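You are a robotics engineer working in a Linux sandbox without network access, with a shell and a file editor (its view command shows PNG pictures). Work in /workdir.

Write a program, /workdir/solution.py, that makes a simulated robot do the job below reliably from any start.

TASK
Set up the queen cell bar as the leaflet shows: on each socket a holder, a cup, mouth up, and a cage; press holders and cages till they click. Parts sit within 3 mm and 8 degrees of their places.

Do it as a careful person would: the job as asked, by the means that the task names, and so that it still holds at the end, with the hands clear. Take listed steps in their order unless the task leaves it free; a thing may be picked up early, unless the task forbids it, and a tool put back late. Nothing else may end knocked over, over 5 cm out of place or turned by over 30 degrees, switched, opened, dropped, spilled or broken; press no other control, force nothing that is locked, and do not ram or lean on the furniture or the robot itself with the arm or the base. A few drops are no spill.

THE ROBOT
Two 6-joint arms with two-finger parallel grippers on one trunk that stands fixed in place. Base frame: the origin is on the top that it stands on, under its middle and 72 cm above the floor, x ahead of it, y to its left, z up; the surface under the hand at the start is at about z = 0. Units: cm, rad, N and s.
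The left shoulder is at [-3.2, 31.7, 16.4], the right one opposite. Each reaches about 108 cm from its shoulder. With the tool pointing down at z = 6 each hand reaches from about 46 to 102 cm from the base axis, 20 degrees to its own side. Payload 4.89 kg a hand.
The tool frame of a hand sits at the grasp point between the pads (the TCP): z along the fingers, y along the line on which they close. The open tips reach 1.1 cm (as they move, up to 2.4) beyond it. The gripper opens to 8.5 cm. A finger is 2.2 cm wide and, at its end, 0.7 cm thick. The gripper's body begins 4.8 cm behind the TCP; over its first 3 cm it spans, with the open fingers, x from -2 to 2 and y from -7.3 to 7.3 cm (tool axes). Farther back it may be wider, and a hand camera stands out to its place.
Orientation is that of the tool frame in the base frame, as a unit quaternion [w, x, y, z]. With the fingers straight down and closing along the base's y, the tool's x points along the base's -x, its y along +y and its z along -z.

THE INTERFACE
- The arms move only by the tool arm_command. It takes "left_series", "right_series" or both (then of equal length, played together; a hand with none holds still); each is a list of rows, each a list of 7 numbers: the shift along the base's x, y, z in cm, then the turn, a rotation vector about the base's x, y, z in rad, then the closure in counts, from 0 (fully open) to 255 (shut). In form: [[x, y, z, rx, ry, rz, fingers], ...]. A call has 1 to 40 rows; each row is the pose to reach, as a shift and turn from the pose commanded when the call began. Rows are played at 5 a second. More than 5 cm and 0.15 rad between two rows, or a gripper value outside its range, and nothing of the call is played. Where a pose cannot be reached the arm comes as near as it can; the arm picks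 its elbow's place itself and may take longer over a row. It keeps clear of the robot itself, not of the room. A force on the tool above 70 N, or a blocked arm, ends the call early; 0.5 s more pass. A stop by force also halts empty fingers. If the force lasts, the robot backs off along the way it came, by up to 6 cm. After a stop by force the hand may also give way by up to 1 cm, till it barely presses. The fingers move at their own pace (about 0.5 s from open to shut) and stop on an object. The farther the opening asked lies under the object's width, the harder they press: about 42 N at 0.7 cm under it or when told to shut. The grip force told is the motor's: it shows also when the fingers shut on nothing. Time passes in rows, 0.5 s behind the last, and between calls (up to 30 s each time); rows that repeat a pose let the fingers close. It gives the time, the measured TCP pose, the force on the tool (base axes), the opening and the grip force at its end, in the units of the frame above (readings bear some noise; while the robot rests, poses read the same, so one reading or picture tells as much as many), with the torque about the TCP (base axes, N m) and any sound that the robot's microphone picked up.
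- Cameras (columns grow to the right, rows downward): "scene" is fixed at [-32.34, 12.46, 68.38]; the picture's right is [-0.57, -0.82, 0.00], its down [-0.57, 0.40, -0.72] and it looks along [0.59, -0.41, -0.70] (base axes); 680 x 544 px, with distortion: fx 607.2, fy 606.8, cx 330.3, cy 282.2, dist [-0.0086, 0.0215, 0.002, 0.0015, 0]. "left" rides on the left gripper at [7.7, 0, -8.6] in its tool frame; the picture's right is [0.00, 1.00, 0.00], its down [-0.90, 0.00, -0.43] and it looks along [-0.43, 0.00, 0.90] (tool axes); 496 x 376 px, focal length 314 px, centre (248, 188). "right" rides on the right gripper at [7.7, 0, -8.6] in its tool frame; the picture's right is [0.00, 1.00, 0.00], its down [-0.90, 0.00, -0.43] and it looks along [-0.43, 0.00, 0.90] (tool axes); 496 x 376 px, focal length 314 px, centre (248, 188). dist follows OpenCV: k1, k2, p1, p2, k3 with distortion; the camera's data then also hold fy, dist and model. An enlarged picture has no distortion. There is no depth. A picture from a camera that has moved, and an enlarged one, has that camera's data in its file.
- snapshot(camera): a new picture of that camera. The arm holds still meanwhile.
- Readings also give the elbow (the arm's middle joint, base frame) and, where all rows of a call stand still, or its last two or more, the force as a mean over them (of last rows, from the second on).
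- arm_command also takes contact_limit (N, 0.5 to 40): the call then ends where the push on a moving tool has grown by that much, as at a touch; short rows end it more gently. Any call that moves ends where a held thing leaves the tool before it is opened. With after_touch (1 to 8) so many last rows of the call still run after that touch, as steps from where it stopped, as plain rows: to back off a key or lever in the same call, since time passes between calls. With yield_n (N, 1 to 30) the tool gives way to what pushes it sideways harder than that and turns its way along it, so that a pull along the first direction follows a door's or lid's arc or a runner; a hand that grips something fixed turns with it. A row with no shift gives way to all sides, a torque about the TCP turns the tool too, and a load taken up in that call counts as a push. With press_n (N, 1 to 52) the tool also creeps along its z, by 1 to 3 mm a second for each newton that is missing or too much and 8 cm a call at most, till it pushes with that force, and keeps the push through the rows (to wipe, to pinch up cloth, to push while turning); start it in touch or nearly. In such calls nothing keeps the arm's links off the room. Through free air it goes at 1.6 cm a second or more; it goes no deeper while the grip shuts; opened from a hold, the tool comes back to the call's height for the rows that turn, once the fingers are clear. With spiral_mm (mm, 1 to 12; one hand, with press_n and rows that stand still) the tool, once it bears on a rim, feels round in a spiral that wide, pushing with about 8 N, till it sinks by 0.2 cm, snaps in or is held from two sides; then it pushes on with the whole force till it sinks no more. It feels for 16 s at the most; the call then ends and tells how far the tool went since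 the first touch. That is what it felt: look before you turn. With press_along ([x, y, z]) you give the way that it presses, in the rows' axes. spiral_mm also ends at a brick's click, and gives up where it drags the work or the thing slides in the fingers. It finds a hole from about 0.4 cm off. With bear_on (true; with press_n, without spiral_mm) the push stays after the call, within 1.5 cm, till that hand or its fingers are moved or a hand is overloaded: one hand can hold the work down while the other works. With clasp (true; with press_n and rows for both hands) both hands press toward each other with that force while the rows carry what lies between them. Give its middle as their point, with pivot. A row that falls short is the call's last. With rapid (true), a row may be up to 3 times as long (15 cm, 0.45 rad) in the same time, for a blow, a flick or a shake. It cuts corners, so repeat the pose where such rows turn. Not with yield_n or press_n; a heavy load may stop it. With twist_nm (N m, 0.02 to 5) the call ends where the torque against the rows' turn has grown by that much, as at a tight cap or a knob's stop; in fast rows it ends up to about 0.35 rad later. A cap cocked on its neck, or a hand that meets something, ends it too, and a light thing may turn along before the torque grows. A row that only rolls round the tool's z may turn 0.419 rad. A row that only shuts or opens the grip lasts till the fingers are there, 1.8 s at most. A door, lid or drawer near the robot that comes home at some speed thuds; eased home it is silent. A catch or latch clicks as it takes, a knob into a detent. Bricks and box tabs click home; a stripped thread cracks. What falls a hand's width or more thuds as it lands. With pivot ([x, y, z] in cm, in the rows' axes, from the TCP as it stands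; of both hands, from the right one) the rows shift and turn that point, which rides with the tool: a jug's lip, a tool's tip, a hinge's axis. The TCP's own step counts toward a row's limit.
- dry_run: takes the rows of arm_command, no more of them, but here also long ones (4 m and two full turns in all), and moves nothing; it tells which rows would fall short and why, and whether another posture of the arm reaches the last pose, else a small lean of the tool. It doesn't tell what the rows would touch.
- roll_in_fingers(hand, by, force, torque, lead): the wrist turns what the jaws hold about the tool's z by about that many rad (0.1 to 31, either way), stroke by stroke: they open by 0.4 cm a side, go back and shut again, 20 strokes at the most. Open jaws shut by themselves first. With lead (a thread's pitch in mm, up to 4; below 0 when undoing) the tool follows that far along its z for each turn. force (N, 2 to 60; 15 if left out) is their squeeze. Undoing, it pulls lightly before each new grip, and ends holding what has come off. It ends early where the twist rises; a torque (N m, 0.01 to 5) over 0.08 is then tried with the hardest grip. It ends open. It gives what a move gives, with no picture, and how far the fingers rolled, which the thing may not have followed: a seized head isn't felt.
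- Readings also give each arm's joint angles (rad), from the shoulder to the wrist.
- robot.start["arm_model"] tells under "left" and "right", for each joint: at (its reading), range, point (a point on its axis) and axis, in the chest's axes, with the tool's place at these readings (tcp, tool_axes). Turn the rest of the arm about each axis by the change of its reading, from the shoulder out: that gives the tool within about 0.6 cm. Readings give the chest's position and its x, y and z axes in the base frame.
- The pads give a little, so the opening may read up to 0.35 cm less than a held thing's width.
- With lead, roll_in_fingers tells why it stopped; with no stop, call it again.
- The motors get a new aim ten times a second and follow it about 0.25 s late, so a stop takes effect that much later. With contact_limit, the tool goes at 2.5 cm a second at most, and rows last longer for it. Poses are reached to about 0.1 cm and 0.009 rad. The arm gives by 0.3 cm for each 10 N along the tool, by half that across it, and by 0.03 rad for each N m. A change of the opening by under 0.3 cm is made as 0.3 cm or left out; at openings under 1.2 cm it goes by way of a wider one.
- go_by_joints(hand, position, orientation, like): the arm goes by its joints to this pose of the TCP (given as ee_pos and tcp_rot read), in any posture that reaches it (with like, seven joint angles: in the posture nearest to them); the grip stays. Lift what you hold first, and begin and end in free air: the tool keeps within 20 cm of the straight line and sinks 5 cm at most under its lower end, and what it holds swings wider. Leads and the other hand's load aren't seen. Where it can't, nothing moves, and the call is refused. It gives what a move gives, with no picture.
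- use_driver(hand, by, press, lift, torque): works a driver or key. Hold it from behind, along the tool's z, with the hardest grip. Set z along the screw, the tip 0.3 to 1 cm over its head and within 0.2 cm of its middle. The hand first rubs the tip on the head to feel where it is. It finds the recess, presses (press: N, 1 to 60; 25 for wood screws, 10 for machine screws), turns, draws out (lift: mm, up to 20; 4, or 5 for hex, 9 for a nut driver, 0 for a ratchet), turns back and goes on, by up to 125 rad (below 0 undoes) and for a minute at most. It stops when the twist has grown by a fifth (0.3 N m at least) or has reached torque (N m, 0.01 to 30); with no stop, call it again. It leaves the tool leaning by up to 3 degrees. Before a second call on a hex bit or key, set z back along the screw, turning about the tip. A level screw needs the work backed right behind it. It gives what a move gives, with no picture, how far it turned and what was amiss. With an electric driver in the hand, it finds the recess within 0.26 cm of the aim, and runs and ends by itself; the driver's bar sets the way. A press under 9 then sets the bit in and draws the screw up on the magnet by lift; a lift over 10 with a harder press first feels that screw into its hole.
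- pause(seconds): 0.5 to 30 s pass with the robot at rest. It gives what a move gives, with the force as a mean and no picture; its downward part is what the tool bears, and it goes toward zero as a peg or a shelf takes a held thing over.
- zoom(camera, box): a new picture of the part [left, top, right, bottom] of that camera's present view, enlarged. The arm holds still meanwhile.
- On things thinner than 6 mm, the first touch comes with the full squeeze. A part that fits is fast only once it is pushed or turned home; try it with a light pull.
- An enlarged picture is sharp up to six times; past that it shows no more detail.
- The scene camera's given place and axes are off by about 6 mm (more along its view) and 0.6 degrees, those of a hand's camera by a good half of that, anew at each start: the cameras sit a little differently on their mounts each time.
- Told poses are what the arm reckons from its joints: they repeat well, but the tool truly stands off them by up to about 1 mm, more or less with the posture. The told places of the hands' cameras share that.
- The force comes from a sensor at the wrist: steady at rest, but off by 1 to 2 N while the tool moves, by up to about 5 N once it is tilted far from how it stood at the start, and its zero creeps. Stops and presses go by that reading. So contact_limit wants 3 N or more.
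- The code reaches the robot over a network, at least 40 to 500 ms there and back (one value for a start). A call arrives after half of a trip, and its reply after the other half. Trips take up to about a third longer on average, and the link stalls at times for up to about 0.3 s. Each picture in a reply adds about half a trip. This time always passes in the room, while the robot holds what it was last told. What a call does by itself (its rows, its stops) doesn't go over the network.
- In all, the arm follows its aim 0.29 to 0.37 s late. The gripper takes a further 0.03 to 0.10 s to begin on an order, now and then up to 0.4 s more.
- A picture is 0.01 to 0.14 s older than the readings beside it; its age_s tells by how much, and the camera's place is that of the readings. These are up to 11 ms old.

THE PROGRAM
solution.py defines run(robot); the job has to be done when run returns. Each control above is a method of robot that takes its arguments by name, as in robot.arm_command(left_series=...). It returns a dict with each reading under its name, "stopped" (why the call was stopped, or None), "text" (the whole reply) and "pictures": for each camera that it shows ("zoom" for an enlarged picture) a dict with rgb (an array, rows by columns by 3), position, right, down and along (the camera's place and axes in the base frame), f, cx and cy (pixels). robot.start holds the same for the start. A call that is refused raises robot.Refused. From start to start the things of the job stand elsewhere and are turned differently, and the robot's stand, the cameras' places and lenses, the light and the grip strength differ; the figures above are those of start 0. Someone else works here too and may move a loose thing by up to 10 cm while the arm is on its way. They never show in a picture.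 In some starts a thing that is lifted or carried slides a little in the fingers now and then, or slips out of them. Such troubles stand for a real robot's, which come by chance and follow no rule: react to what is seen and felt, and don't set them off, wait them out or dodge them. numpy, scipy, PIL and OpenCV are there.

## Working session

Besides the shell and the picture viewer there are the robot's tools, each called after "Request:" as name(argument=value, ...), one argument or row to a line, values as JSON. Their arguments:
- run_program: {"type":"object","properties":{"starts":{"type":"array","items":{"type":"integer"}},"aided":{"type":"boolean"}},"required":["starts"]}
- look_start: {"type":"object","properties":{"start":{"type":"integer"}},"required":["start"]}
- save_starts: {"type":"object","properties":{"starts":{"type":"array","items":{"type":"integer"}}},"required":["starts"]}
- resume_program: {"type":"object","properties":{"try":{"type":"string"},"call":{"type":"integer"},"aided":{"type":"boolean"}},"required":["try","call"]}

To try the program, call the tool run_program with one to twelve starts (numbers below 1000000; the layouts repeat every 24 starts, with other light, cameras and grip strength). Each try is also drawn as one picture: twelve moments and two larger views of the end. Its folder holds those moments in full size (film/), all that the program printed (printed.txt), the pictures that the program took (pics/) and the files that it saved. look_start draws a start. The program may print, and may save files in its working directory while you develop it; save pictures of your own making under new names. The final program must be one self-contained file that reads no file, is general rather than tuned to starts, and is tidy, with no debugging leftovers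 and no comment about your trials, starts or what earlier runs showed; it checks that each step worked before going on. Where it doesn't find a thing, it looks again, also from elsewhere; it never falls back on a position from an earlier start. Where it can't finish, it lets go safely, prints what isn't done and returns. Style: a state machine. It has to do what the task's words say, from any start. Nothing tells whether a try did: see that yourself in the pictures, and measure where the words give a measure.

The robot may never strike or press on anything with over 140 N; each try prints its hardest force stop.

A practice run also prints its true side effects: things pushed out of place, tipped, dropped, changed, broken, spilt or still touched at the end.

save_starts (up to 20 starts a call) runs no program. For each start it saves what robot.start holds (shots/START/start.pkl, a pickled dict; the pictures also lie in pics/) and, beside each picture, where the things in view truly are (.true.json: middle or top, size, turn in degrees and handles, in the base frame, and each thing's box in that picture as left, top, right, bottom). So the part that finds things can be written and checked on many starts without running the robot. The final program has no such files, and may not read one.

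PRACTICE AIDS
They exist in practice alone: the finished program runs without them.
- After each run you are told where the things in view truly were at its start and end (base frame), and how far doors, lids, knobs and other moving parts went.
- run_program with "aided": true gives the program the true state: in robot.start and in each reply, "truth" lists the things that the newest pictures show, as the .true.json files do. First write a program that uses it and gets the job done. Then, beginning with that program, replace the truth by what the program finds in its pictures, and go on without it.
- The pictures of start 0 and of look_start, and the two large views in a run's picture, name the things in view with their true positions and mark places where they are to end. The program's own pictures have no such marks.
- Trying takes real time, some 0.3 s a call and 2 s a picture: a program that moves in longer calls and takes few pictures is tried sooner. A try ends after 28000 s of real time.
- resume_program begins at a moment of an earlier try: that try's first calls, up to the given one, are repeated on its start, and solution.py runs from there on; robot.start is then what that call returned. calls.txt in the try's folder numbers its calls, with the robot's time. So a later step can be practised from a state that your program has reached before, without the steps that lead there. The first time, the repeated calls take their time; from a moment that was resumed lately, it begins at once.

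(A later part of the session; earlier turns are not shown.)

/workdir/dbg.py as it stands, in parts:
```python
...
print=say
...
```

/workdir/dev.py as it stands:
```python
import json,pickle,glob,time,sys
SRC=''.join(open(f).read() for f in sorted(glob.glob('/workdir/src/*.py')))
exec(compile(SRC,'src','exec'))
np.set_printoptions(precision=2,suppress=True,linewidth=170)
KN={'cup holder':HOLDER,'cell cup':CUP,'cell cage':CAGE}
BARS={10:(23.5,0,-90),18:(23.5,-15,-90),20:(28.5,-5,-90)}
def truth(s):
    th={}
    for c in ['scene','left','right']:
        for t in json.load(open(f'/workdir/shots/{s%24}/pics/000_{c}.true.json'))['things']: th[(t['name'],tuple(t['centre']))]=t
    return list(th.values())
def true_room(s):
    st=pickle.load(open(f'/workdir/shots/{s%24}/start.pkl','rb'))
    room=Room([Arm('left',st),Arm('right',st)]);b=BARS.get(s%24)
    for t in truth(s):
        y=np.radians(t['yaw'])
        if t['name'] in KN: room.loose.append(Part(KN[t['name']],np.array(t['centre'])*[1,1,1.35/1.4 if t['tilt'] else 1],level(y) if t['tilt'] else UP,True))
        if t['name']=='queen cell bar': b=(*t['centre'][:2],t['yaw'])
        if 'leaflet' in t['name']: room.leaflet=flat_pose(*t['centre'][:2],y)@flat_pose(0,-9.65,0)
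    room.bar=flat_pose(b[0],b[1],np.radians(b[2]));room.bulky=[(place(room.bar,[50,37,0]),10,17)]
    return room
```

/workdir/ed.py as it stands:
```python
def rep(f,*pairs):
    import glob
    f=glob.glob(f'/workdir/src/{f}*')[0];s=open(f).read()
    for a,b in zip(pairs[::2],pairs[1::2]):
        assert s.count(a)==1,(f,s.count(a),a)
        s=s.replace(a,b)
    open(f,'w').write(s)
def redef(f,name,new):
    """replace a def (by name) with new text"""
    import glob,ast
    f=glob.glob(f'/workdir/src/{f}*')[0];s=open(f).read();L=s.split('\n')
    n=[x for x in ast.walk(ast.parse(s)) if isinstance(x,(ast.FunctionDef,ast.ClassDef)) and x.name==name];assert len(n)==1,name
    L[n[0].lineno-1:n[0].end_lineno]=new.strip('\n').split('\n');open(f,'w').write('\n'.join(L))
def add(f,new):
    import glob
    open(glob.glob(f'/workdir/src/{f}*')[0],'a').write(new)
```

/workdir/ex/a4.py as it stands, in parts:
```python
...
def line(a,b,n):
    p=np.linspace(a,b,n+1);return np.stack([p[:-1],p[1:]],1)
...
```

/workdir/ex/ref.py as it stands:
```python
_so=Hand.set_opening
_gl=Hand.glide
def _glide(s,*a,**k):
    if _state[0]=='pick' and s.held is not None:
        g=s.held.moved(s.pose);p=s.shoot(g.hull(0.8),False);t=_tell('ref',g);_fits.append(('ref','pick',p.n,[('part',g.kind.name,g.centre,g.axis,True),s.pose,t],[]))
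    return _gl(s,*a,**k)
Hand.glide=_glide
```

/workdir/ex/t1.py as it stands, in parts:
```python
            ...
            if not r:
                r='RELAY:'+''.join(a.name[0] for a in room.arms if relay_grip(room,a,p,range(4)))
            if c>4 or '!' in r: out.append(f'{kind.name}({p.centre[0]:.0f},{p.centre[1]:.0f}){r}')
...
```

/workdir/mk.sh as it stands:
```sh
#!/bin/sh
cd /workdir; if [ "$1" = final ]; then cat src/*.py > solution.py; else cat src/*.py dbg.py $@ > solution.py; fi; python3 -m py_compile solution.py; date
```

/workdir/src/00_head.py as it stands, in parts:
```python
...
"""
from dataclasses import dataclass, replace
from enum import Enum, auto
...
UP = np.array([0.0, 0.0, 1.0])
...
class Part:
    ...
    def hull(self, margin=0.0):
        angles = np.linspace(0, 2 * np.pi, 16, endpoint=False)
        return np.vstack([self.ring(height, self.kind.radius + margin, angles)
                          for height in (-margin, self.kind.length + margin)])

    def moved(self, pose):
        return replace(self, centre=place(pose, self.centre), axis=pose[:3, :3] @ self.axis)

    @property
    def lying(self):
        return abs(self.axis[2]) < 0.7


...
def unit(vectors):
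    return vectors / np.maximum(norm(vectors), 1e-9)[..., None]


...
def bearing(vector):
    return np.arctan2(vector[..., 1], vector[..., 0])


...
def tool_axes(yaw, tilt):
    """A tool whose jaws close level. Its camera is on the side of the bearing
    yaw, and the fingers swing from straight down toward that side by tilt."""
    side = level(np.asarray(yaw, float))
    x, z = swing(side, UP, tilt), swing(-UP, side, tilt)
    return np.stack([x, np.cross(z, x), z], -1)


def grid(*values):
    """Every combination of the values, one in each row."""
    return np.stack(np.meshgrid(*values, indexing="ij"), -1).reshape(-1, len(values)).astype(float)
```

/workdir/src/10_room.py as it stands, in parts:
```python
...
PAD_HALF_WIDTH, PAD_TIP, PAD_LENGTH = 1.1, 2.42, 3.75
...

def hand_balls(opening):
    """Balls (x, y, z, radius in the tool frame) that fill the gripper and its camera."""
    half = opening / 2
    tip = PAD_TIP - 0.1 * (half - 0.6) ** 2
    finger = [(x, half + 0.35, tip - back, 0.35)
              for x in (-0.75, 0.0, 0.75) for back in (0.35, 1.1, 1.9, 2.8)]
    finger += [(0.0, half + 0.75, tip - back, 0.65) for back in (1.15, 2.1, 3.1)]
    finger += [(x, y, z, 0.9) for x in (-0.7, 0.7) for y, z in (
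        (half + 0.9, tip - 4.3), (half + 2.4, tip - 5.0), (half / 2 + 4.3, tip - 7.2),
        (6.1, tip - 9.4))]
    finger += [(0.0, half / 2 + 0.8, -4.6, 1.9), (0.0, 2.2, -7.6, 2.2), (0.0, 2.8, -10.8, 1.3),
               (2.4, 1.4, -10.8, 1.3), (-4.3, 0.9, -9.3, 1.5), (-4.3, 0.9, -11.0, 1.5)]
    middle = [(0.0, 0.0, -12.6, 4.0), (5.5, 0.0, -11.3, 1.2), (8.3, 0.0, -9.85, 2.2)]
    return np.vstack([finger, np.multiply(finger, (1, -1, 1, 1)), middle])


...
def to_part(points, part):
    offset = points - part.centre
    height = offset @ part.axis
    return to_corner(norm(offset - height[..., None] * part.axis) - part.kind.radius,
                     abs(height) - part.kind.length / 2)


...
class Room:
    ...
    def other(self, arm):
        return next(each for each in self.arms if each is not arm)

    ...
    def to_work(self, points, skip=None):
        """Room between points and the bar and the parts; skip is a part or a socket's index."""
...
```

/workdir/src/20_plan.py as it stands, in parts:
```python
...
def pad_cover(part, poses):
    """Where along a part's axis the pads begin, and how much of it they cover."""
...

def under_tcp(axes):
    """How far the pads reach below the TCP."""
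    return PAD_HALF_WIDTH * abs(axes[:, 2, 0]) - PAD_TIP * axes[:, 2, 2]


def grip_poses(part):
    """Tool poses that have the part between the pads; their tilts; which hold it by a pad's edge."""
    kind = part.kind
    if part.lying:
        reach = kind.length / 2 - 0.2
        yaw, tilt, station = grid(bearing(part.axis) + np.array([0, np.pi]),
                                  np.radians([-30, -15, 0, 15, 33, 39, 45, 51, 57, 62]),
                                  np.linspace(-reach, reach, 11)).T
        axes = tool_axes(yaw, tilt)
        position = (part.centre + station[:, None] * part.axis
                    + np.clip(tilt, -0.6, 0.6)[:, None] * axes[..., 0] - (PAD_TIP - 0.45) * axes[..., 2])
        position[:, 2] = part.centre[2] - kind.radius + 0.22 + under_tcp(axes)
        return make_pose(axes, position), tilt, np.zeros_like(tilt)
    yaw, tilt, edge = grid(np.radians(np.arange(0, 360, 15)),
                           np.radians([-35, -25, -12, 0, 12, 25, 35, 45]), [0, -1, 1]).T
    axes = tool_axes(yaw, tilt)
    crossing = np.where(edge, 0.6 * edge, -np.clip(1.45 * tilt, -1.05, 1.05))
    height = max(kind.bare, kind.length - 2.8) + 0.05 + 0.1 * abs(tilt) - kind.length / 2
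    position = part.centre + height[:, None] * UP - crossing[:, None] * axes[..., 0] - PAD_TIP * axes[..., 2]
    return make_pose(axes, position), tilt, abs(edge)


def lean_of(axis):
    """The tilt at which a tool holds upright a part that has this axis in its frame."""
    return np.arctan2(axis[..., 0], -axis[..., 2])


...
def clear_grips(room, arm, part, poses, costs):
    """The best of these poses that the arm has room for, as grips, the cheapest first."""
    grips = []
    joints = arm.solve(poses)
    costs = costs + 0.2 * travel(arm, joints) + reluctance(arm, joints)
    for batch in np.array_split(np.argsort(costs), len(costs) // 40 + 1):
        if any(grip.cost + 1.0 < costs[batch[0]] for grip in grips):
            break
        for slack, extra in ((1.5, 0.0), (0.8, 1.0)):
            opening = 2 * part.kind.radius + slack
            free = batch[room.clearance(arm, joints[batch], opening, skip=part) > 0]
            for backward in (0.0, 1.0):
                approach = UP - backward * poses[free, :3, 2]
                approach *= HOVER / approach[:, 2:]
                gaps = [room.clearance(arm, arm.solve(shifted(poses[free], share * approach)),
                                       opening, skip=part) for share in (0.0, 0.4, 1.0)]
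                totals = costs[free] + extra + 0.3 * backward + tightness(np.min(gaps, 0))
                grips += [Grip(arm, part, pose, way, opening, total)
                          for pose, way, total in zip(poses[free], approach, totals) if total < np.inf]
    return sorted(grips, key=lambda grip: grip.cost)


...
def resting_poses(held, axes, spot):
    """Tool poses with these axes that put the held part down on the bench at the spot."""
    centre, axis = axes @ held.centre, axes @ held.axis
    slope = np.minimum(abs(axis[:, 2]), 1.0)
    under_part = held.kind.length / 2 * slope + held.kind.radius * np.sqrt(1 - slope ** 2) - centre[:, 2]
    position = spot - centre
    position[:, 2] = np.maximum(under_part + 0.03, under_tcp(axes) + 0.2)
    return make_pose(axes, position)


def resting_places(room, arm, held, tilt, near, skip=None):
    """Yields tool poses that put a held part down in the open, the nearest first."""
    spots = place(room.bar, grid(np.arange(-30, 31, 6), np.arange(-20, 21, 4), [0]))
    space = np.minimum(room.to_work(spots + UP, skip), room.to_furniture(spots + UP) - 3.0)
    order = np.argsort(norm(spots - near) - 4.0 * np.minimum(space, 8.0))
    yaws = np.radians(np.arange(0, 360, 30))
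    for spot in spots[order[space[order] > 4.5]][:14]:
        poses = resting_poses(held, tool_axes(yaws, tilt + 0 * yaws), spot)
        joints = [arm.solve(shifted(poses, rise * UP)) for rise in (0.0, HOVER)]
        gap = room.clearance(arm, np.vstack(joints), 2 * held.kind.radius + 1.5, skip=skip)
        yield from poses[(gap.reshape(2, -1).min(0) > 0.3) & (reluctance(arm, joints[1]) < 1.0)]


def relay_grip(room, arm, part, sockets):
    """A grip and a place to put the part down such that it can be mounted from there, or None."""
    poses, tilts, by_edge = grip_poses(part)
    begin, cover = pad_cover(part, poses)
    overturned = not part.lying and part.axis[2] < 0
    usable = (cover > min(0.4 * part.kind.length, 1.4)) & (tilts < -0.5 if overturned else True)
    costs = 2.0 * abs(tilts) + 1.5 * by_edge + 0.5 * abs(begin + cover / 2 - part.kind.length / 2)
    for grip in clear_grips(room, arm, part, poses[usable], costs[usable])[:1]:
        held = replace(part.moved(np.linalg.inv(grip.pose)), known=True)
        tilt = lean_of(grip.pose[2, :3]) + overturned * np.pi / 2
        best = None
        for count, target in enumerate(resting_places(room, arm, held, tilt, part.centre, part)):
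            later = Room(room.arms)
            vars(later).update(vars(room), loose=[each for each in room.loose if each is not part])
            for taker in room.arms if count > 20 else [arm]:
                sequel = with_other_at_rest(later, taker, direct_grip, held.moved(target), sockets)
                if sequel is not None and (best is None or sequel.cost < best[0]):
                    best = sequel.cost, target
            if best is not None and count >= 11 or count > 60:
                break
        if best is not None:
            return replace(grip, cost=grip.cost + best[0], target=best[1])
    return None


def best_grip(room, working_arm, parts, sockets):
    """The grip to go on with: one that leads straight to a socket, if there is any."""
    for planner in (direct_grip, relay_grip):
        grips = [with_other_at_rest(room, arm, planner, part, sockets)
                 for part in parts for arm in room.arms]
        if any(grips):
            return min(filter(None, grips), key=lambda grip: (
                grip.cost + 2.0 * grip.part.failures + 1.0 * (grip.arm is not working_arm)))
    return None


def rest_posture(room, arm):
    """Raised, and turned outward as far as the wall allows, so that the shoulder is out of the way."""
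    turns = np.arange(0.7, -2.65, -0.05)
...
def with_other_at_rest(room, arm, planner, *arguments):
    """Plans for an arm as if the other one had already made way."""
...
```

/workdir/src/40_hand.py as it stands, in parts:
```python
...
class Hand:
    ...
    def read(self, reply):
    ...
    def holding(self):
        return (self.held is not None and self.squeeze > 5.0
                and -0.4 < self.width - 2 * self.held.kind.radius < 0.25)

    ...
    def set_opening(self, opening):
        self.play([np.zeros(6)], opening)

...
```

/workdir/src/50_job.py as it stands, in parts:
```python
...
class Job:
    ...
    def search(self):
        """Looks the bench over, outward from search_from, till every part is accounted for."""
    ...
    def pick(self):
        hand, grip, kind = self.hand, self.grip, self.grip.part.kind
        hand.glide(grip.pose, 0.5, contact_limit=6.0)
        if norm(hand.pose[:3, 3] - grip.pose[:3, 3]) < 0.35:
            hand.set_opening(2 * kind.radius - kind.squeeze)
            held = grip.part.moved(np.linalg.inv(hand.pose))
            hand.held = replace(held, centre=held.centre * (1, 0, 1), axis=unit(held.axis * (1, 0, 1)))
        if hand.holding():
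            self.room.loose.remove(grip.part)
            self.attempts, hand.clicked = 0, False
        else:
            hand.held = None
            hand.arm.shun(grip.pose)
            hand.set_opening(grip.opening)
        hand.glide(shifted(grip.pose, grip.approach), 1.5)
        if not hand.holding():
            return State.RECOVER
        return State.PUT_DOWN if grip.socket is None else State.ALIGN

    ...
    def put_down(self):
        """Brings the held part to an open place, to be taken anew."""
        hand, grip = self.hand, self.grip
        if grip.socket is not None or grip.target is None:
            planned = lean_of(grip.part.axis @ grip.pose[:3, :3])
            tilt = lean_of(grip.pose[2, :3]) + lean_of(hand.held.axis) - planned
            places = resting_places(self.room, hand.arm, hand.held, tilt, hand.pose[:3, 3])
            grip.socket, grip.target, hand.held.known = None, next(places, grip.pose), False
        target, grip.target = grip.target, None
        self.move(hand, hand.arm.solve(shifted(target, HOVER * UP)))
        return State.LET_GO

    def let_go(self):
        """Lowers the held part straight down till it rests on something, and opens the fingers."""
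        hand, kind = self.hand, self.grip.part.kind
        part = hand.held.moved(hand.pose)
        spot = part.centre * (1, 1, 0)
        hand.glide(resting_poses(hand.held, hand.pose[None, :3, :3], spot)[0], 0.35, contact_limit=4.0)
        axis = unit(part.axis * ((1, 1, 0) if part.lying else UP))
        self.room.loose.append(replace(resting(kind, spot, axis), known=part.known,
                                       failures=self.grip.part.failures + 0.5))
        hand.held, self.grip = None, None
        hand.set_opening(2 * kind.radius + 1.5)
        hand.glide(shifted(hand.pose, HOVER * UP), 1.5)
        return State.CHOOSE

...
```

```bash
cd /workdir && python3 - <<'E'
from ed import *
rep('10','''def hand_balls(opening):
    """Balls (x, y, z, radius in the tool frame) that fill the gripper and its camera."""
    half = opening / 2
    tip = PAD_TIP - 0.1 * (half - 0.6) ** 2
''','''def pad_tip(opening):
    """How far the pads reach beyond the TCP."""
    return PAD_TIP - 0.1 * (opening / 2 - 0.6) ** 2


def hand_balls(opening):
    """Balls (x, y, z, radius in the tool frame) that fill the gripper and its camera."""
    half, tip = opening / 2, pad_tip(opening)
''')
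rep('00','''    @property
    def lying''','''    def span(self, jaws=(0.0, 1.0, 0.0)):
        """Its width between jaws that close along this line."""
        return self.kind.length if abs(self.axis @ jaws) > 0.7 else 2 * self.kind.radius

    @property
    def lying''')
redef('20','under_tcp','''
def under_tcp(axes, opening):
    """How far the pads reach below the TCP."""
    return PAD_HALF_WIDTH * abs(axes[:, 2, 0]) - pad_tip(opening) * axes[:, 2, 2]
''')
rep('20',"def grip_poses(part):","def grip_poses(part, by_ends=False):",'''        reach = kind.length / 2 - 0.2
        yaw, tilt, station = grid(bearing(part.axis) + np.array([0, np.pi]),
                                  np.radians([-30, -15, 0, 15, 33, 39, 45, 51, 57, 62]),
                                  np.linspace(-reach, reach, 11)).T
        axes = tool_axes(yaw, tilt)
        position = (part.centre + station[:, None] * part.axis
                    + np.clip(tilt, -0.6, 0.6)[:, None] * axes[..., 0] - (PAD_TIP - 0.45) * axes[..., 2])
        position[:, 2] = part.centre[2] - kind.radius + 0.22 + under_tcp(axes)
''','''        stations = [0.0] if by_ends else (kind.length / 2 - 0.2) * np.linspace(-1, 1, 11)
        yaw, tilt, station = grid(bearing(part.axis) + by_ends * np.pi / 2 + np.array([0, np.pi]),
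                                  np.radians([-30, -15, 0, 15, 33, 39, 45, 51, 57, 62]), stations).T
        axes = tool_axes(yaw, tilt)
        span = part.span(axes[0, :, 1])
        position = (part.centre + station[:, None] * part.axis - (pad_tip(span) - 0.45) * axes[..., 2]
                    + np.clip(tilt, -0.6, 0.6)[:, None] * axes[..., 0])
        position[:, 2] = part.centre[2] - kind.radius + 0.22 + under_tcp(axes, span)
''',"under_tcp(axes) + 0.2)","under_tcp(axes, held.span()) + 0.2)","[-35, -25, -12, 0, 12, 25, 35, 45]","[-36, -27, -18, -9, 0, 12, 25, 35, 45]",
"        for slack, extra in ((1.5, 0.0), (0.8, 1.0)):\n            opening = 2 * part.kind.radius + slack","        for slack, extra in ((1.5, 0.0), (0.9, 1.0), (0.55, 2.5)):\n            opening = part.span(poses[0, :3, 1]) + slack",
"np.array_split(np.argsort(costs), len(costs) // 40 + 1):\n        if any(","np.array_split(np.argsort(costs), len(costs) // 40 + 1):\n        if not len(batch) or any(",
"2 * held.kind.radius + 1.5, skip=skip","held.span() + 1.5, skip=skip")
redef('20','relay_grip','''
def relay_grip(room, arm, part, sockets):
    """A grip and a place to put the part down such that it can be mounted from there, or None."""
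    overturned = not part.lying and part.axis[2] < 0
    grips = []
    for by_ends in {False, part.lying}:
        poses, tilts, by_edge = grip_poses(part, by_ends)
        begin, cover = pad_cover(part, poses)
        usable = (cover > min(0.35 * part.kind.length, 1.4)) & (tilts < -0.5 if overturned else True)
        costs = (2.0 * abs(tilts) + 1.5 * (by_edge + by_ends)
                 + 0.5 * abs(begin + cover / 2 - part.kind.length / 2))
        grips += clear_grips(room, arm, part, poses[usable], costs[usable])
    if not grips:
        return None
    grip = min(grips, key=lambda each: each.cost)
    held = replace(part.moved(np.linalg.inv(grip.pose)), known=True)
    tilt = lean_of(grip.pose[2, :3]) + overturned * np.pi / 2
    later = copy(room)
    later.loose = [each for each in room.loose if each is not part]
    plans = []
    for count, target in enumerate(resting_places(later, arm, held, tilt, part.centre)):
        for taker in room.arms if count > 20 else [arm]:
            sequel = with_other_at_rest(later, taker, direct_grip, held.moved(target), sockets)
            if sequel is not None:
                plans.append(replace(grip, cost=grip.cost + sequel.cost, target=target))
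        if plans and count >= 11 or count > 60:
            break
    return min(plans, key=lambda plan: plan.cost, default=None)
''')
redef('20','best_grip','''
def best_grip(room, working_arm, parts, sockets):
    """The grip to go on with: straight to a socket, else to a better place, else to make room."""
    neighbours = [other for other in room.loose if other not in parts and other.failures < 3
                  and any(to_part(part.centre, other) < 6.0 for part in parts)]
    for planner, choice in ((direct_grip, parts), (relay_grip, parts), (relay_grip, neighbours)):
        grips = [with_other_at_rest(room, arm, planner, part, sockets)
                 for part in choice for arm in room.arms]
        if any(grips):
            return min(filter(None, grips), key=lambda grip: (
                grip.cost + 2.0 * grip.part.failures + 1.0 * (grip.arm is not working_arm)))
    return None
''')
rep('20',"tilt, near, skip=None):","tilt, near):","room.to_work(spots + UP, skip)","room.to_work(spots + UP)","held.span() + 1.5, skip=skip","held.span() + 1.5")
rep('00',"from dataclasses","from copy import copy\nfrom dataclasses")
rep('40',"self.width - 2 * self.held.kind.radius","self.width - self.held.span()")
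rep('50','''            hand.set_opening(2 * kind.radius - kind.squeeze)
            held = grip.part.moved(np.linalg.inv(hand.pose))
            hand.held = replace(held, centre=held.centre * (1, 0, 1), axis=unit(held.axis * (1, 0, 1)))
''','''            held = grip.part.moved(np.linalg.inv(hand.pose))
            squared = (0, 1, 0) if held.span() == kind.length else (1, 0, 1)
            hand.held = replace(held, centre=held.centre * (1, 0, 1), axis=unit(held.axis * squared))
            hand.set_opening(held.span() - kind.squeeze)
''','''        hand.held, self.grip = None, None
        hand.set_opening(2 * kind.radius + 1.5)
''','''        hand.set_opening(hand.held.span() + 1.5)
        hand.held, self.grip = None, None
''','''            planned = lean_of(grip.part.axis @ grip.pose[:3, :3])
            tilt = lean_of(grip.pose[2, :3]) + lean_of(hand.held.axis) - planned
''','''            pivoted = np.cross(hand.held.axis, grip.part.axis @ grip.pose[:3, :3])[1]
            tilt = lean_of(grip.pose[2, :3]) + pivoted
''')
E
python3 - <<'E'
exec(open('/workdir/dev.py').read())
a=np.array([0,0,-1.]);b=np.array([np.sin(.1),0,-np.cos(.1)]);print(lean_of(b)-lean_of(a),np.cross(b,a)[1])
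E
export OMP_NUM_THREADS=1 OPENBLAS_NUM_THREADS=1; (python3 ex/t1.py 0 5 14 > /tmp/a.txt 2>&1 & python3 ex/t1.py 20 23 > /tmp/b.txt 2>&1; wait); cat /tmp/a.txt /tmp/b.txt; ./mk.sh ex/ref.py
cat > sm.py <<'E'
import re,sys,glob
AB={'APPROACH':'A','PICK':'p','ALIGN':'a','INSERT':'i','RELEASE':'r','VERIFY':'v','PUSH_HOME':'h','INSPECT':'?','SEARCH':'S','REVIEW':'R','PUT_DOWN':'D','LET_GO':'L','RECOVER':'!','FINISH':'F'}
for pat in sys.argv[1:]:
  for f in sorted(glob.glob(f'/workdir/runs/{pat}*/out.txt'),key=lambda f:int(re.findall(r'start(\d+)',f)[0])):
    G=[['',0,'']];end='';t=0;n=0;last=''
    for l in open(f):
        m=re.match(r'([A-Z_]+) t=(\d+) #(\d+)',l)
        if m:
            if last=='SEARCH' and int(m[3])>n: G[-1][2]+=str(int(m[3])-n)
            t=m[2];n=int(m[3]);last=m[1]
            if m[1]=='APPROACH':
                k=re.search(r'(left|right) (\w+)\[(.*?)\]',l);xy=k[3].split();G.append([{'holder':'H','cup':'c','cage':'G'}[k[2]],f'#{m[3]}{k[1][0]}({float(xy[0]):.0f},{float(xy[1]):.0f})',''])
            else: G[-1][2]+=AB.get(m[1],'')
        elif l.startswith('Socket'): end+='+' if 'complete' in l else '-'
        elif l.startswith('real'): end+=' '+l.strip()
        elif re.match(r'[A-Z]',l): G[-1][2]+=f'<{l.strip()[:70]}>'
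    o=[]
    for k,w,s in G:
        nom={'H':'pairvhv','c':'pairv','G':'pairv','':''}[k]
        o.append(k+s[len(nom):] if s.startswith(nom) and not s[len(nom):].startswith('h') else k+'~'+s[3:] if s.startswith('pDL') else f'[{k}{w}{s}]')
    print(f.split('/')[3],' '.join(o),end,f't{t} #{n}')
E
```

```text
0.09999999999999999 0.09983341664682815
0 holder(-5,-6)l5/-36r6/-36 19s
5 holder(9,31)r6/-18 20s
14 cup(16,-36)l6/-18 cage(18,-34)RELAY:lr 16s
20 cage(23,-15)RELAY:lr 22s
23 holder(9,1)RELAY:r holder(-3,8)l2/-9r7/35!1!2 cage(26,-46)RELAY:lr cage(17,-33)RELAY:lr 36s
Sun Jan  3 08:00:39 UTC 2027
```

Request:
run_program(
  starts=[0,1,3,4,5,6,7,8,9,14,20,23],
  aided=true,
)

```text
start 0: the program ran to its end; ended at 575 s after 366 calls; force stops 0; side effects: none; picture: runs/013_start0/film.png
truly, at the start (base frame, cm): cell cup middle [15.1, -23.5, 0.8], turned 42.0 degrees; cell cup middle [37.2, -16.5, 0.8], turned 161.0 degrees; cell cup middle [24.2, -31.5, 0.8], turned -85.0 degrees; cell cup middle [28.4, -3.5, 0.8], turned -58.0 degrees; cup holder middle [32.4, -4.6, 1.0], turned -80.0 degrees; cell cage middle [55.2, -27.2, 1.4], turned 161.0 degrees; cup holder middle [30.6, 0.5, 1.0], turned -1.0 degrees; cell cage middle [52.3, -36.2, 1.4], turned 4.0 degrees; cup holder middle [17.6, -29.8, 1.0], turned 103.0 degrees; cell cage middle [47.4, -21.7, 1.4], turned 160.0 degrees; cup holder middle [-4.7, -6.0, 1.0], turned -26.0 degrees; cell cage middle [46.0, -47.2, 1.4], turned -110.0 degrees; cell bar leaflet middle [52.3, -1.2, 13.3], turned -45.0 degrees; queen cell bar middle [27.2, -22.3, 4.2], turned -45.0 degrees
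truly, at the end (base frame, cm): cell cup middle [33.6, -28.6, 5.8], turned 40.0 degrees; cell cup middle [20.9, -15.8, 5.8], turned -71.0 degrees; cell cup middle [29.4, -24.4, 5.8], turned -87.0 degrees; cup holder middle [29.4, -24.4, 4.7], turned -79.0 degrees; cell cage middle [25.1, -20.1, 6.2], turned 60.0 degrees; cup holder middle [20.9, -15.9, 4.7], turned 148.0 degrees; cell cage middle [33.6, -28.6, 6.2], turned 46.0 degrees; cup holder middle [33.6, -28.6, 4.7], turned -56.0 degrees; cell cage middle [29.4, -24.3, 6.2], turned 45.0 degrees

start 1: the program ran to its end; ended at 690 s after 487 calls; force stops 0; side effects: none; picture: runs/013_start1/film.png
truly, at the start (base frame, cm): cell cup middle [31.5, 24.7, 0.8], turned 156.0 degrees; cell cup middle [48.5, 10.5, 0.8], turned 177.0 degrees; cell cup middle [36.5, -6.6, 0.8], turned 45.0 degrees; cell cup middle [36.6, 1.1, 0.8], turned -71.0 degrees; cup holder middle [15.0, 15.7, 1.0], turned -162.0 degrees; cell cage middle [17.1, -49.6, 1.4], turned -92.0 degrees; cup holder middle [41.6, -17.7, 1.0], turned -60.0 degrees; cell cage middle [34.1, -43.7, 1.4], turned 157.0 degrees; cup holder middle [20.4, 20.0, 1.0], turned -14.0 degrees; cell cage middle [18.1, -30.6, 1.4], turned -20.0 degrees; cup holder middle [46.8, -3.6, 1.0], turned -174.0 degrees; cell cage middle [16.5, -5.0, 1.4], turned 113.0 degrees; cell bar leaflet middle [64.2, -17.5, 13.3], turned -93.0 degrees; small straw skep middle [65.5, -60.0, 8.2], turned -90.0 degrees; queen cell bar middle [28.5, -10.0, 4.2], turned -90.0 degrees
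truly, at the end (base frame, cm): cell cup middle [28.5, -12.9, 5.9], turned 170.0 degrees; cell cup middle [28.4, -7.0, 5.8], turned -168.0 degrees; cell cup middle [28.5, -1.0, 5.8], turned 76.0 degrees; cell cup middle [28.4, -18.9, 5.8], turned -71.0 degrees; cup holder middle [28.5, -12.9, 4.8], turned -177.0 degrees; cell cage middle [28.5, -7.0, 6.2], turned -180.0 degrees; cup holder middle [28.5, -6.9, 4.7], turned -44.0 degrees; cell cage middle [34.1, -43.7, 1.4], turned 157.0 degrees; cup holder middle [28.5, -19.0, 4.7], turned -15.0 degrees; cell cage middle [28.5, -1.0, 6.2], turned -176.0 degrees; cup holder middle [28.5, -0.9, 4.7], turned -159.0 degrees; cell cage middle [16.5, -5.0, 1.4], turned 113.0 degrees; queen cell bar middle [28.5, -10.0, 4.2], turned -90.0 degrees; cell bar leaflet middle [64.2, -17.5, 13.3], turned -93.0 degrees

start 3: the program ran to its end; ended at 462 s after 311 calls; force stops 0; side effects: none; picture: runs/013_start3/film.png
truly, at the start (base frame, cm): cell cup middle [13.2, 8.2, 0.8], turned 9.0 degrees; cell cup middle [32.9, -17.4, 0.8], turned -12.0 degrees; cell cup middle [25.1, -2.6, 0.8], turned 146.0 degrees; cell cup middle [15.2, -25.1, 0.8], turned 148.0 degrees; cup holder middle [0.0, -26.2, 1.0], turned 88.0 degrees; cell cage middle [49.9, -47.4, 1.4], turned -12.0 degrees; cup holder middle [0.3, -19.9, 1.0], turned 148.0 degrees; cell cage middle [37.3, -42.0, 1.4], turned 0.0 degrees; cup holder middle [6.5, -25.7, 1.0], turned 90.0 degrees; cell cage middle [56.7, -40.3, 1.4], turned 16.0 degrees; cup holder middle [22.8, -6.5, 1.0], turned -30.0 degrees; cell cage middle [20.9, -34.8, 1.4], turned 77.0 degrees; cell bar leaflet middle [40.6, 3.0, 13.3], turned -37.0 degrees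; queen cell bar middle [27.2, -22.3, 4.2], turned -45.0 degrees
truly, at the end (base frame, cm): cell cup middle [25.2, -20.1, 5.8], turned -6.0 degrees; cell cup middle [29.4, -24.4, 5.8], turned -12.0 degrees; cell cup middle [33.7, -28.6, 5.8], turned 131.0 degrees; cell cup middle [20.9, -15.9, 5.9], turned 164.0 degrees; cup holder middle [25.2, -20.1, 4.7], turned 73.0 degrees; cell cage middle [20.9, -15.9, 6.2], turned 61.0 degrees; cup holder middle [29.4, -24.4, 4.7], turned -152.0 degrees; cell cage middle [29.4, -24.4, 6.2], turned 44.0 degrees; cup holder middle [20.9, -15.9, 4.8], turned 74.0 degrees; cell cage middle [56.7, -40.3, 1.4], turned 16.0 degrees; cup holder middle [33.6, -28.6, 4.7], turned -61.0 degrees; cell cage middle [33.6, -28.6, 6.2], turned 46.0 degrees; queen cell bar middle [27.3, -22.3, 4.2], turned -45.0 degrees; cell bar leaflet middle [40.6, 3.0, 13.3], turned -37.0 degrees

start 4: the program ran to its end; ended at 528 s after 353 calls; force stops 0; side effects: none; picture: runs/013_start4/film.png
truly, at the start (base frame, cm): cell cup middle [42.0, -9.7, 0.8], turned 179.0 degrees; cell cup middle [33.0, -1.8, 0.8], turned -154.0 degrees; cell cup middle [26.6, -11.6, 0.8], turned 8.0 degrees; cup holder middle [36.6, -18.9, 1.0], turned -9.0 degrees; cell cage middle [45.7, -39.9, 1.4], turned 21.0 degrees; cup holder middle [17.2, -4.2, 1.0], turned 169.0 degrees; cell cage middle [37.1, -51.0, 1.4], turned 151.0 degrees; cup holder middle [11.3, -25.9, 1.0], turned -62.0 degrees; cell cage middle [41.5, -21.6, 1.4], turned -127.0 degrees; cell cage middle [18.9, -31.3, 1.4], turned -149.0 degrees; cell bar leaflet middle [52.4, -0.9, 13.3], turned -42.0 degrees; queen cell bar middle [27.2, -22.3, 4.2],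 turned -45.0 degrees
truly, at the end (base frame, cm): cell cup middle [29.3, -24.3, 5.8], turned 165.0 degrees; cell cup middle [33.6, -28.6, 5.8], turned -169.0 degrees; cell cup middle [25.1, -20.1, 5.8], turned -17.0 degrees; cell cup middle [20.8, -15.9, 5.8], turned -7.0 degrees; cup holder middle [29.3, -24.3, 4.7], turned -55.0 degrees; cell cage middle [29.3, -24.3, 6.2], turned 46.0 degrees; cup holder middle [25.1, -20.1, 4.7], turned 140.0 degrees; cell cage middle [37.1, -51.0, 1.4], turned 151.0 degrees; cup holder middle [20.9, -15.8, 4.7], turned -31.0 degrees; cell cage middle [20.9, -15.8, 6.2], turned 60.0 degrees; cup holder middle [33.6, -28.6, 4.7], turned -80.0 degrees; cell cage middle [18.9, -31.3, 1.4], turned -149.0 degrees; queen cell bar middle [27.2, -22.2, 4.2], turned -45.0 degrees; cell bar leaflet middle [52.4, -0.9, 13.3], turned -42.0 degrees

start 5: the program ran to its end; ended at 606 s after 334 calls; force stops 0; side effects: none; picture: runs/013_start5/film.png
truly, at the start (base frame, cm): cell cup middle [39.5, 45.0, 0.8], turned 159.0 degrees; cell cup middle [46.2, 11.1, 0.8], turned 86.0 degrees; cell cup middle [43.1, 17.7, 0.8], turned 113.0 degrees; cell cup middle [11.6, 16.1, 0.8], turned 26.0 degrees; cup holder middle [33.3, 33.2, 1.0], turned 41.0 degrees; cell cage middle [11.6, 2.3, 1.4], turned 79.0 degrees; cup holder middle [20.1, 12.5, 1.0], turned 97.0 degrees; cell cage middle [32.8, -23.6, 1.4], turned 3.0 degrees; cup holder middle [28.2, 35.0, 1.0], turned 120.0 degrees; cell cage middle [36.7, -9.8, 1.4], turned -19.0 degrees; cup holder middle [8.8, 31.3, 1.0], turned -125.0 degrees; cell cage middle [22.0, -19.4, 1.4], turned -15.0 degrees; queen cell bar middle [28.5, 5.0, 4.2],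 turned -90.0 degrees; cell bar leaflet middle [62.1, 13.2, 13.3], turned -79.0 degrees
truly, at the end (base frame, cm): cell cup middle [28.5, -3.9, 5.8], turned 84.0 degrees; cell cup middle [28.5, 2.0, 5.8], turned 99.0 degrees; cell cage middle [28.5, 2.0, 6.2], turned 180.0 degrees; cell cage middle [28.5, 8.0, 6.2], turned 180.0 degrees; cup holder middle [28.5, 2.0, 4.7], turned -30.0 degrees; cell cage middle [28.5, -4.0, 6.2], turned -93.0 degrees; cup holder middle [28.5, -4.0, 4.7], turned 129.0 degrees; cell cage middle [28.5, 14.0, 6.2], turned 180.0 degrees

start 6: the program ran to its end; ended at 1011 s after 473 calls; force stops 0; side effects: none; picture: runs/013_start6/film.png
truly, at the start (base frame, cm): cell cup middle [41.6, -2.6, 0.8], turned -78.0 degrees; cell cup middle [4.4, 10.0, 0.8], turned -72.0 degrees; cell cup middle [37.8, 15.5, 0.8], turned 104.0 degrees; cell cup middle [43.1, 13.4, 0.8], turned -15.0 degrees; cup holder middle [24.7, 33.0, 1.0], turned 97.0 degrees; cell cage middle [38.1, -15.0, 1.4], turned -115.0 degrees; cup holder middle [33.8, 30.1, 1.0], turned 33.0 degrees; cell cage middle [18.8, -11.6, 1.4], turned 132.0 degrees; cup holder middle [20.6, 16.2, 1.0], turned 139.0 degrees; cell cage middle [5.3, -12.1, 1.4], turned 148.0 degrees; cup holder middle [19.7, 10.7, 1.0], turned -146.0 degrees; cell cage middle [9.8, -25.7, 1.4], turned 46.0 degrees; cell bar leaflet middle [65.2, 7.0, 13.3], turned -94.0 degrees; queen cell bar middle [28.5, 5.0, 4.2], turned -90.0 degrees; small straw skep middle [65.5, -45.0, 8.2], turned -90.0 degrees
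truly, at the end (base frame, cm): cell cup middle [28.5, 14.0, 5.8], turned -78.0 degrees; cell cup middle [4.4, 10.0, 0.8], turned -72.0 degrees; cell cup middle [37.8, 15.5, 0.8], turned 104.0 degrees; cell cup middle [28.5, 8.0, 5.8], turned -15.0 degrees; cup holder middle [24.7, 33.0, 1.0], turned 97.0 degrees; cell cage middle [38.1, -15.0, 1.4], turned -115.0 degrees; cup holder middle [33.8, 30.1, 1.0], turned 33.0 degrees; cell cage middle [28.5, 8.0, 6.2], turned 1.0 degrees; cup holder middle [28.5, 8.0, 4.7], turned 124.0 degrees; cell cage middle [5.3, -12.1, 1.4], turned 148.0 degrees; cup holder middle [28.5, 14.0, 4.7], turned 168.0 degrees; cell cage middle [28.5, 14.0, 6.2], turned -165.0 degrees; queen cell bar middle [28.5, 5.0, 4.2], turned -90.0 degrees; cell bar leaflet middle [65.2, 7.0, 13.3], turned -94.0 degrees

start 7: the program ran to its end; ended at 1437 s after 748 calls; force stops 1, the hardest at 70 N; side effects: none; picture: runs/013_start7/film.png
truly, at the start (base frame, cm): cell cup middle [38.1, 7.5, 0.8], turned 178.0 degrees; cell cup middle [25.5, 35.9, 0.8], turned 158.0 degrees; cell cup middle [35.0, 29.3, 0.8], turned 16.0 degrees; cell cup middle [37.7, -9.2, 0.8], turned 93.0 degrees; cup holder middle [10.2, -1.8, 1.0], turned 30.0 degrees; cell cage middle [38.9, -16.1, 1.4], turned -39.0 degrees; cup holder middle [18.3, 15.0, 1.0], turned 94.0 degrees; cell cage middle [12.7, -9.5, 1.4], turned 28.0 degrees; cup holder middle [3.7, 14.8, 1.0], turned -44.0 degrees; cell cage middle [17.4, 7.1, 1.4], turned -60.0 degrees; cup holder middle [42.1, 20.1, 1.0], turned -59.0 degrees; cell cage middle [21.6, -22.3, 1.4], turned 40.0 degrees; cell bar leaflet middle [60.7, -3.9, 13.3], turned -100.0 degrees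; queen cell bar middle [28.5, 0.0, 4.2], turned -90.0 degrees
truly, at the end (base frame, cm): cell cup middle [40.4, 6.0, 0.6], turned 0.0 degrees; cell cup middle [28.5, 3.0, 5.9], turned 113.0 degrees; cell cup middle [28.5, -2.9, 5.8], turned 30.0 degrees; cup holder middle [28.5, -9.0, 4.7], turned 29.0 degrees; cell cage middle [28.5, -3.0, 6.2], turned -158.0 degrees; cup holder middle [28.5, 3.0, 4.8], turned 94.0 degrees; cell cage middle [28.5, 9.0, 6.2], turned -180.0 degrees; cell cage middle [28.5, 3.0, 6.2], turned 180.0 degrees; cup holder middle [28.5, -3.0, 4.7], turned -179.0 degrees; cell cage middle [21.6, -22.3, 1.4], turned 40.0 degrees

start 8: the program ran to its end; ended at 595 s after 337 calls; force stops 1, the hardest at 70 N; side effects: none; picture: runs/013_start8/film.png
truly, at the start (base frame, cm): cell cup middle [4.6, -6.6, 0.8], turned -143.0 degrees; cell cup middle [-2.4, -12.5, 0.8], turned 152.0 degrees; cell cup middle [30.4, -9.6, 0.8], turned -103.0 degrees; cell cup middle [7.4, -9.7, 0.8], turned -27.0 degrees; cup holder middle [37.3, -11.3, 1.0], turned -119.0 degrees; cell cage middle [24.4, -35.2, 1.4], turned 7.0 degrees; cup holder middle [17.9, 5.1, 1.0], turned -62.0 degrees; cup holder middle [1.3, -26.0, 1.0], turned 158.0 degrees; cell cage middle [11.4, -20.1, 1.4], turned -14.0 degrees; cup holder middle [34.6, -14.5, 1.0], turned 154.0 degrees; cell cage middle [60.3, -28.9, 1.4], turned -38.0 degrees; cell bar leaflet middle [50.3, 2.8, 13.3], turned -55.0 degrees; queen cell bar middle [27.2, -22.3, 4.2], turned -45.0 degrees
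truly, at the end (base frame, cm): cell cup middle [29.4, -24.4, 5.8], turned -36.0 degrees; cell cup middle [25.1, -20.2, 5.8], turned -132.0 degrees; cell cup middle [33.6, -28.7, 5.8], turned 116.0 degrees; cup holder middle [25.1, -20.2, 4.7], turned -89.0 degrees; cell cage middle [29.4, -24.4, 6.2], turned 45.0 degrees; cell cage middle [17.1, -50.4, 1.4], turned -127.0 degrees; cup holder middle [29.4, -24.4, 4.7], turned -126.0 degrees; cell cage middle [20.9, -15.9, 6.2], turned -151.0 degrees; cup holder middle [33.6, -28.7, 4.7], turned -130.0 degrees; queen cell bar middle [27.3, -22.3, 4.2], turned -45.0 degrees; cell bar leaflet middle [50.3, 2.8, 13.3], turned -55.0 degrees

start 9: the program ran to its end; ended at 511 s after 305 calls; force stops 0; side effects: none; picture: runs/013_start9/film.png
truly, at the start (base frame, cm): cell cup middle [9.0, -22.7, 0.8], turned -168.0 degrees; cell cup middle [23.8, -4.3, 0.8], turned 86.0 degrees; cell cup middle [7.7, -29.9, 0.8], turned -117.0 degrees; cell cup middle [7.0, -11.7, 0.8], turned 120.0 degrees; cup holder middle [15.4, -0.7, 1.0], turned -18.0 degrees; cell cage middle [38.4, -49.9, 1.4], turned -177.0 degrees; cup holder middle [38.8, -22.1, 1.0], turned 71.0 degrees; cell cage middle [18.7, -32.1, 1.4], turned 158.0 degrees; cup holder middle [10.5, -5.6, 1.0], turned 13.0 degrees; cell cage middle [38.2, -15.3, 1.4], turned 49.0 degrees; cup holder middle [11.7, 8.5, 1.0], turned -89.0 degrees; cell cage middle [28.8, -11.1, 1.4], turned 118.0 degrees; cell bar leaflet middle [55.3, -4.1, 13.3], turned -33.0 degrees; queen cell bar middle [27.2, -22.3, 4.2], turned -45.0 degrees
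truly, at the end (base frame, cm): cell cup middle [20.9, -15.9, 5.8], turned -168.0 degrees; cell cup middle [25.1, -20.1, 5.9], turned 70.0 degrees; cell cup middle [33.6, -28.6, 5.8], turned 17.0 degrees; cell cup middle [29.3, -24.3, 5.8], turned 165.0 degrees; cup holder middle [20.9, -15.9, 4.7], turned 57.0 degrees; cell cage middle [38.4, -49.9, 1.4], turned -177.0 degrees; cup holder middle [33.6, -28.6, 4.7], turned 131.0 degrees; cell cage middle [18.7, -32.1, 1.4], turned 158.0 degrees; cup holder middle [25.1, -20.1, 4.8], turned -32.0 degrees; cell cage middle [33.6, -28.6, 6.2], turned 45.0 degrees; cup holder middle [29.3, -24.4, 4.7], turned -149.0 degrees; cell cage middle [29.3, -24.4, 6.2], turned 45.0 degrees; queen cell bar middle [27.2, -22.2, 4.2], turned -45.0 degrees; cell bar leaflet middle [55.3, -4.1, 13.3], turned -33.0 degrees

start 14: the program ran to its end; ended at 602 s after 347 calls; force stops 0; side effects: none; picture: runs/013_start14/film.png
truly, at the start (base frame, cm): cell cup middle [46.4, -29.9, 0.8], turned 100.0 degrees; cell cup middle [31.2, -4.9, 0.8], turned 84.0 degrees; cell cup middle [15.5, -36.5, 0.8], turned -137.0 degrees; cell cup middle [39.7, -19.9, 0.8], turned -54.0 degrees; cell cage middle [31.4, -13.0, 1.4], turned 144.0 degrees; cup holder middle [21.6, -26.4, 1.0], turned 157.0 degrees; cell cage middle [48.7, -35.0, 1.4], turned 68.0 degrees; cup holder middle [20.9, -4.5, 1.0], turned -53.0 degrees; cell cage middle [18.1, -33.5, 1.4], turned 131.0 degrees; cup holder middle [33.4, 0.2, 1.0], turned -80.0 degrees; cell cage middle [53.5, -45.9, 1.4], turned 15.0 degrees; cell bar leaflet middle [54.1, 1.6, 13.3], turned -43.0 degrees; queen cell bar middle [27.2, -22.3, 4.2], turned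 -45.0 degrees
truly, at the end (base frame, cm): cell cup middle [29.4, -24.4, 5.8], turned 175.0 degrees; cell cup middle [25.2, -20.2, 5.8], turned 54.0 degrees; cell cup middle [33.6, -28.6, 5.8], turned -138.0 degrees; cell cup middle [20.9, -15.9, 5.8], turned -70.0 degrees; cup holder middle [20.9, -15.9, 4.7], turned -174.0 degrees; cell cage middle [33.6, -28.7, 6.2], turned 45.0 degrees; cup holder middle [33.6, -28.7, 4.7], turned 128.0 degrees; cell cage middle [29.4, -24.4, 6.2], turned 45.0 degrees; cup holder middle [25.1, -20.2, 4.7], turned -26.0 degrees; cell cage middle [18.1, -33.5, 1.4], turned 131.0 degrees; cup holder middle [29.4, -24.4, 4.7], turned -141.0 degrees; cell cage middle [25.1, -20.2, 6.2], turned 60.0 degrees; queen cell bar middle [27.3, -22.3, 4.2], turned -45.0 degrees; cell bar leaflet middle [54.1, 1.6, 13.3], turned -43.0 degrees

start 20: the program ran to its end; ended at 771 s after 364 calls; force stops 0; side effects: none; picture: runs/013_start20/film.png
truly, at the start (base frame, cm): cell cup middle [37.3, 0.5, 0.8], turned -169.0 degrees; cell cup middle [16.9, 14.0, 0.8], turned 37.0 degrees; cell cup middle [38.3, 25.0, 0.8], turned 70.0 degrees; cell cup middle [22.9, 21.1, 0.8], turned 107.0 degrees; cell cage middle [22.7, -15.4, 1.4], turned 98.0 degrees; cup holder middle [32.8, 23.5, 1.0], turned 99.0 degrees; cell cage middle [14.0, -14.8, 1.4], turned 18.0 degrees; cup holder middle [17.3, -3.5, 1.0], turned 21.0 degrees; cell cage middle [42.1, -19.2, 1.4], turned -44.0 degrees; cup holder middle [17.8, 10.4, 1.0], turned 166.0 degrees; cell cage middle [36.1, -32.5, 1.4], turned 62.0 degrees; cell bar leaflet middle [65.0, -2.3, 13.3], turned -93.0 degrees; small straw skep middle [65.5, -55.0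, 8.2], turned -90.0 degrees
truly, at the end (base frame, cm): cell cup middle [28.4, -2.0, 5.8], turned 102.0 degrees; cell cup middle [16.9, 14.0, 0.8], turned 37.0 degrees; cell cup middle [38.3, 25.0, 0.8], turned 70.0 degrees; cell cup middle [22.9, 21.1, 0.8], turned 107.0 degrees; cell cage middle [22.7, -15.4, 1.4], turned 98.0 degrees; cup holder middle [32.8, 23.5, 1.0], turned 99.0 degrees; cell cage middle [28.5, -2.0, 6.2], turned -180.0 degrees; cup holder middle [28.5, -2.0, 4.7], turned 6.0 degrees; cell cage middle [42.1, -19.2, 1.4], turned -44.0 degrees; cup holder middle [17.8, 10.4, 1.0], turned 166.0 degrees; cell cage middle [36.1, -32.5, 1.4], turned 62.0 degrees; queen cell bar middle [28.5, -5.0, 4.2], turned -90.0 degrees; cell bar leaflet middle [65.0, -2.3, 13.3], turned -93.0 degrees

start 23: the program ran to its end; ended at 466 s after 304 calls; force stops 0; side effects: none; picture: runs/013_start23/film.png
truly, at the start (base frame, cm): cell cup middle [3.9, -17.2, 0.8], turned -137.0 degrees; cell cup middle [17.6, 8.8, 0.8], turned -153.0 degrees; cell cup middle [22.5, -3.3, 0.8], turned 124.0 degrees; cell cup middle [8.5, -20.0, 0.8], turned -114.0 degrees; cell cage middle [42.6, -28.1, 1.4], turned -44.0 degrees; cup holder middle [9.4, 0.7, 1.0], turned 8.0 degrees; cell cage middle [39.5, -43.1, 1.4], turned 145.0 degrees; cup holder middle [-2.1, 14.6, 1.0], turned -116.0 degrees; cell cage middle [26.5, -46.3, 1.4], turned 124.0 degrees; cup holder middle [-2.8, 8.1, 1.0], turned 112.0 degrees; cell cage middle [17.0, -33.2, 1.4], turned -71.0 degrees; cell bar leaflet middle [41.2, 4.7, 13.3], turned -47.0 degrees; small straw skep middle [81.7, -24.4, 8.2], turned -45.0 degrees; queen cell bar middle [20.2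, -15.2, 4.2], turned -45.0 degrees
truly, at the end (base frame, cm): cell cup middle [18.1, -13.1, 5.8], turned -92.0 degrees; cell cup middle [13.8, -8.9, 5.8], turned 82.0 degrees; cell cup middle [22.3, -17.4, 5.8], turned 108.0 degrees; cell cup middle [26.6, -21.6, 5.8], turned -83.0 degrees; cell cage middle [22.3, -17.3, 6.2], turned 60.0 degrees; cup holder middle [26.5, -21.6, 4.7], turned 158.0 degrees; cell cage middle [13.8, -8.9, 6.2], turned -136.0 degrees; cup holder middle [22.3, -17.3, 4.7], turned -116.0 degrees; cell cage middle [26.5, -46.3, 1.4], turned 124.0 degrees; cup holder middle [18.1, -13.1, 4.7], turned 52.0 degrees; cell cage middle [17.0, -33.2, 1.4], turned -71.0 degrees; queen cell bar middle [20.2, -15.2, 4.2], turned -45.0 degrees; cell bar leaflet middle [41.2, 4.7, 13.3], turned -47.0 degrees
```

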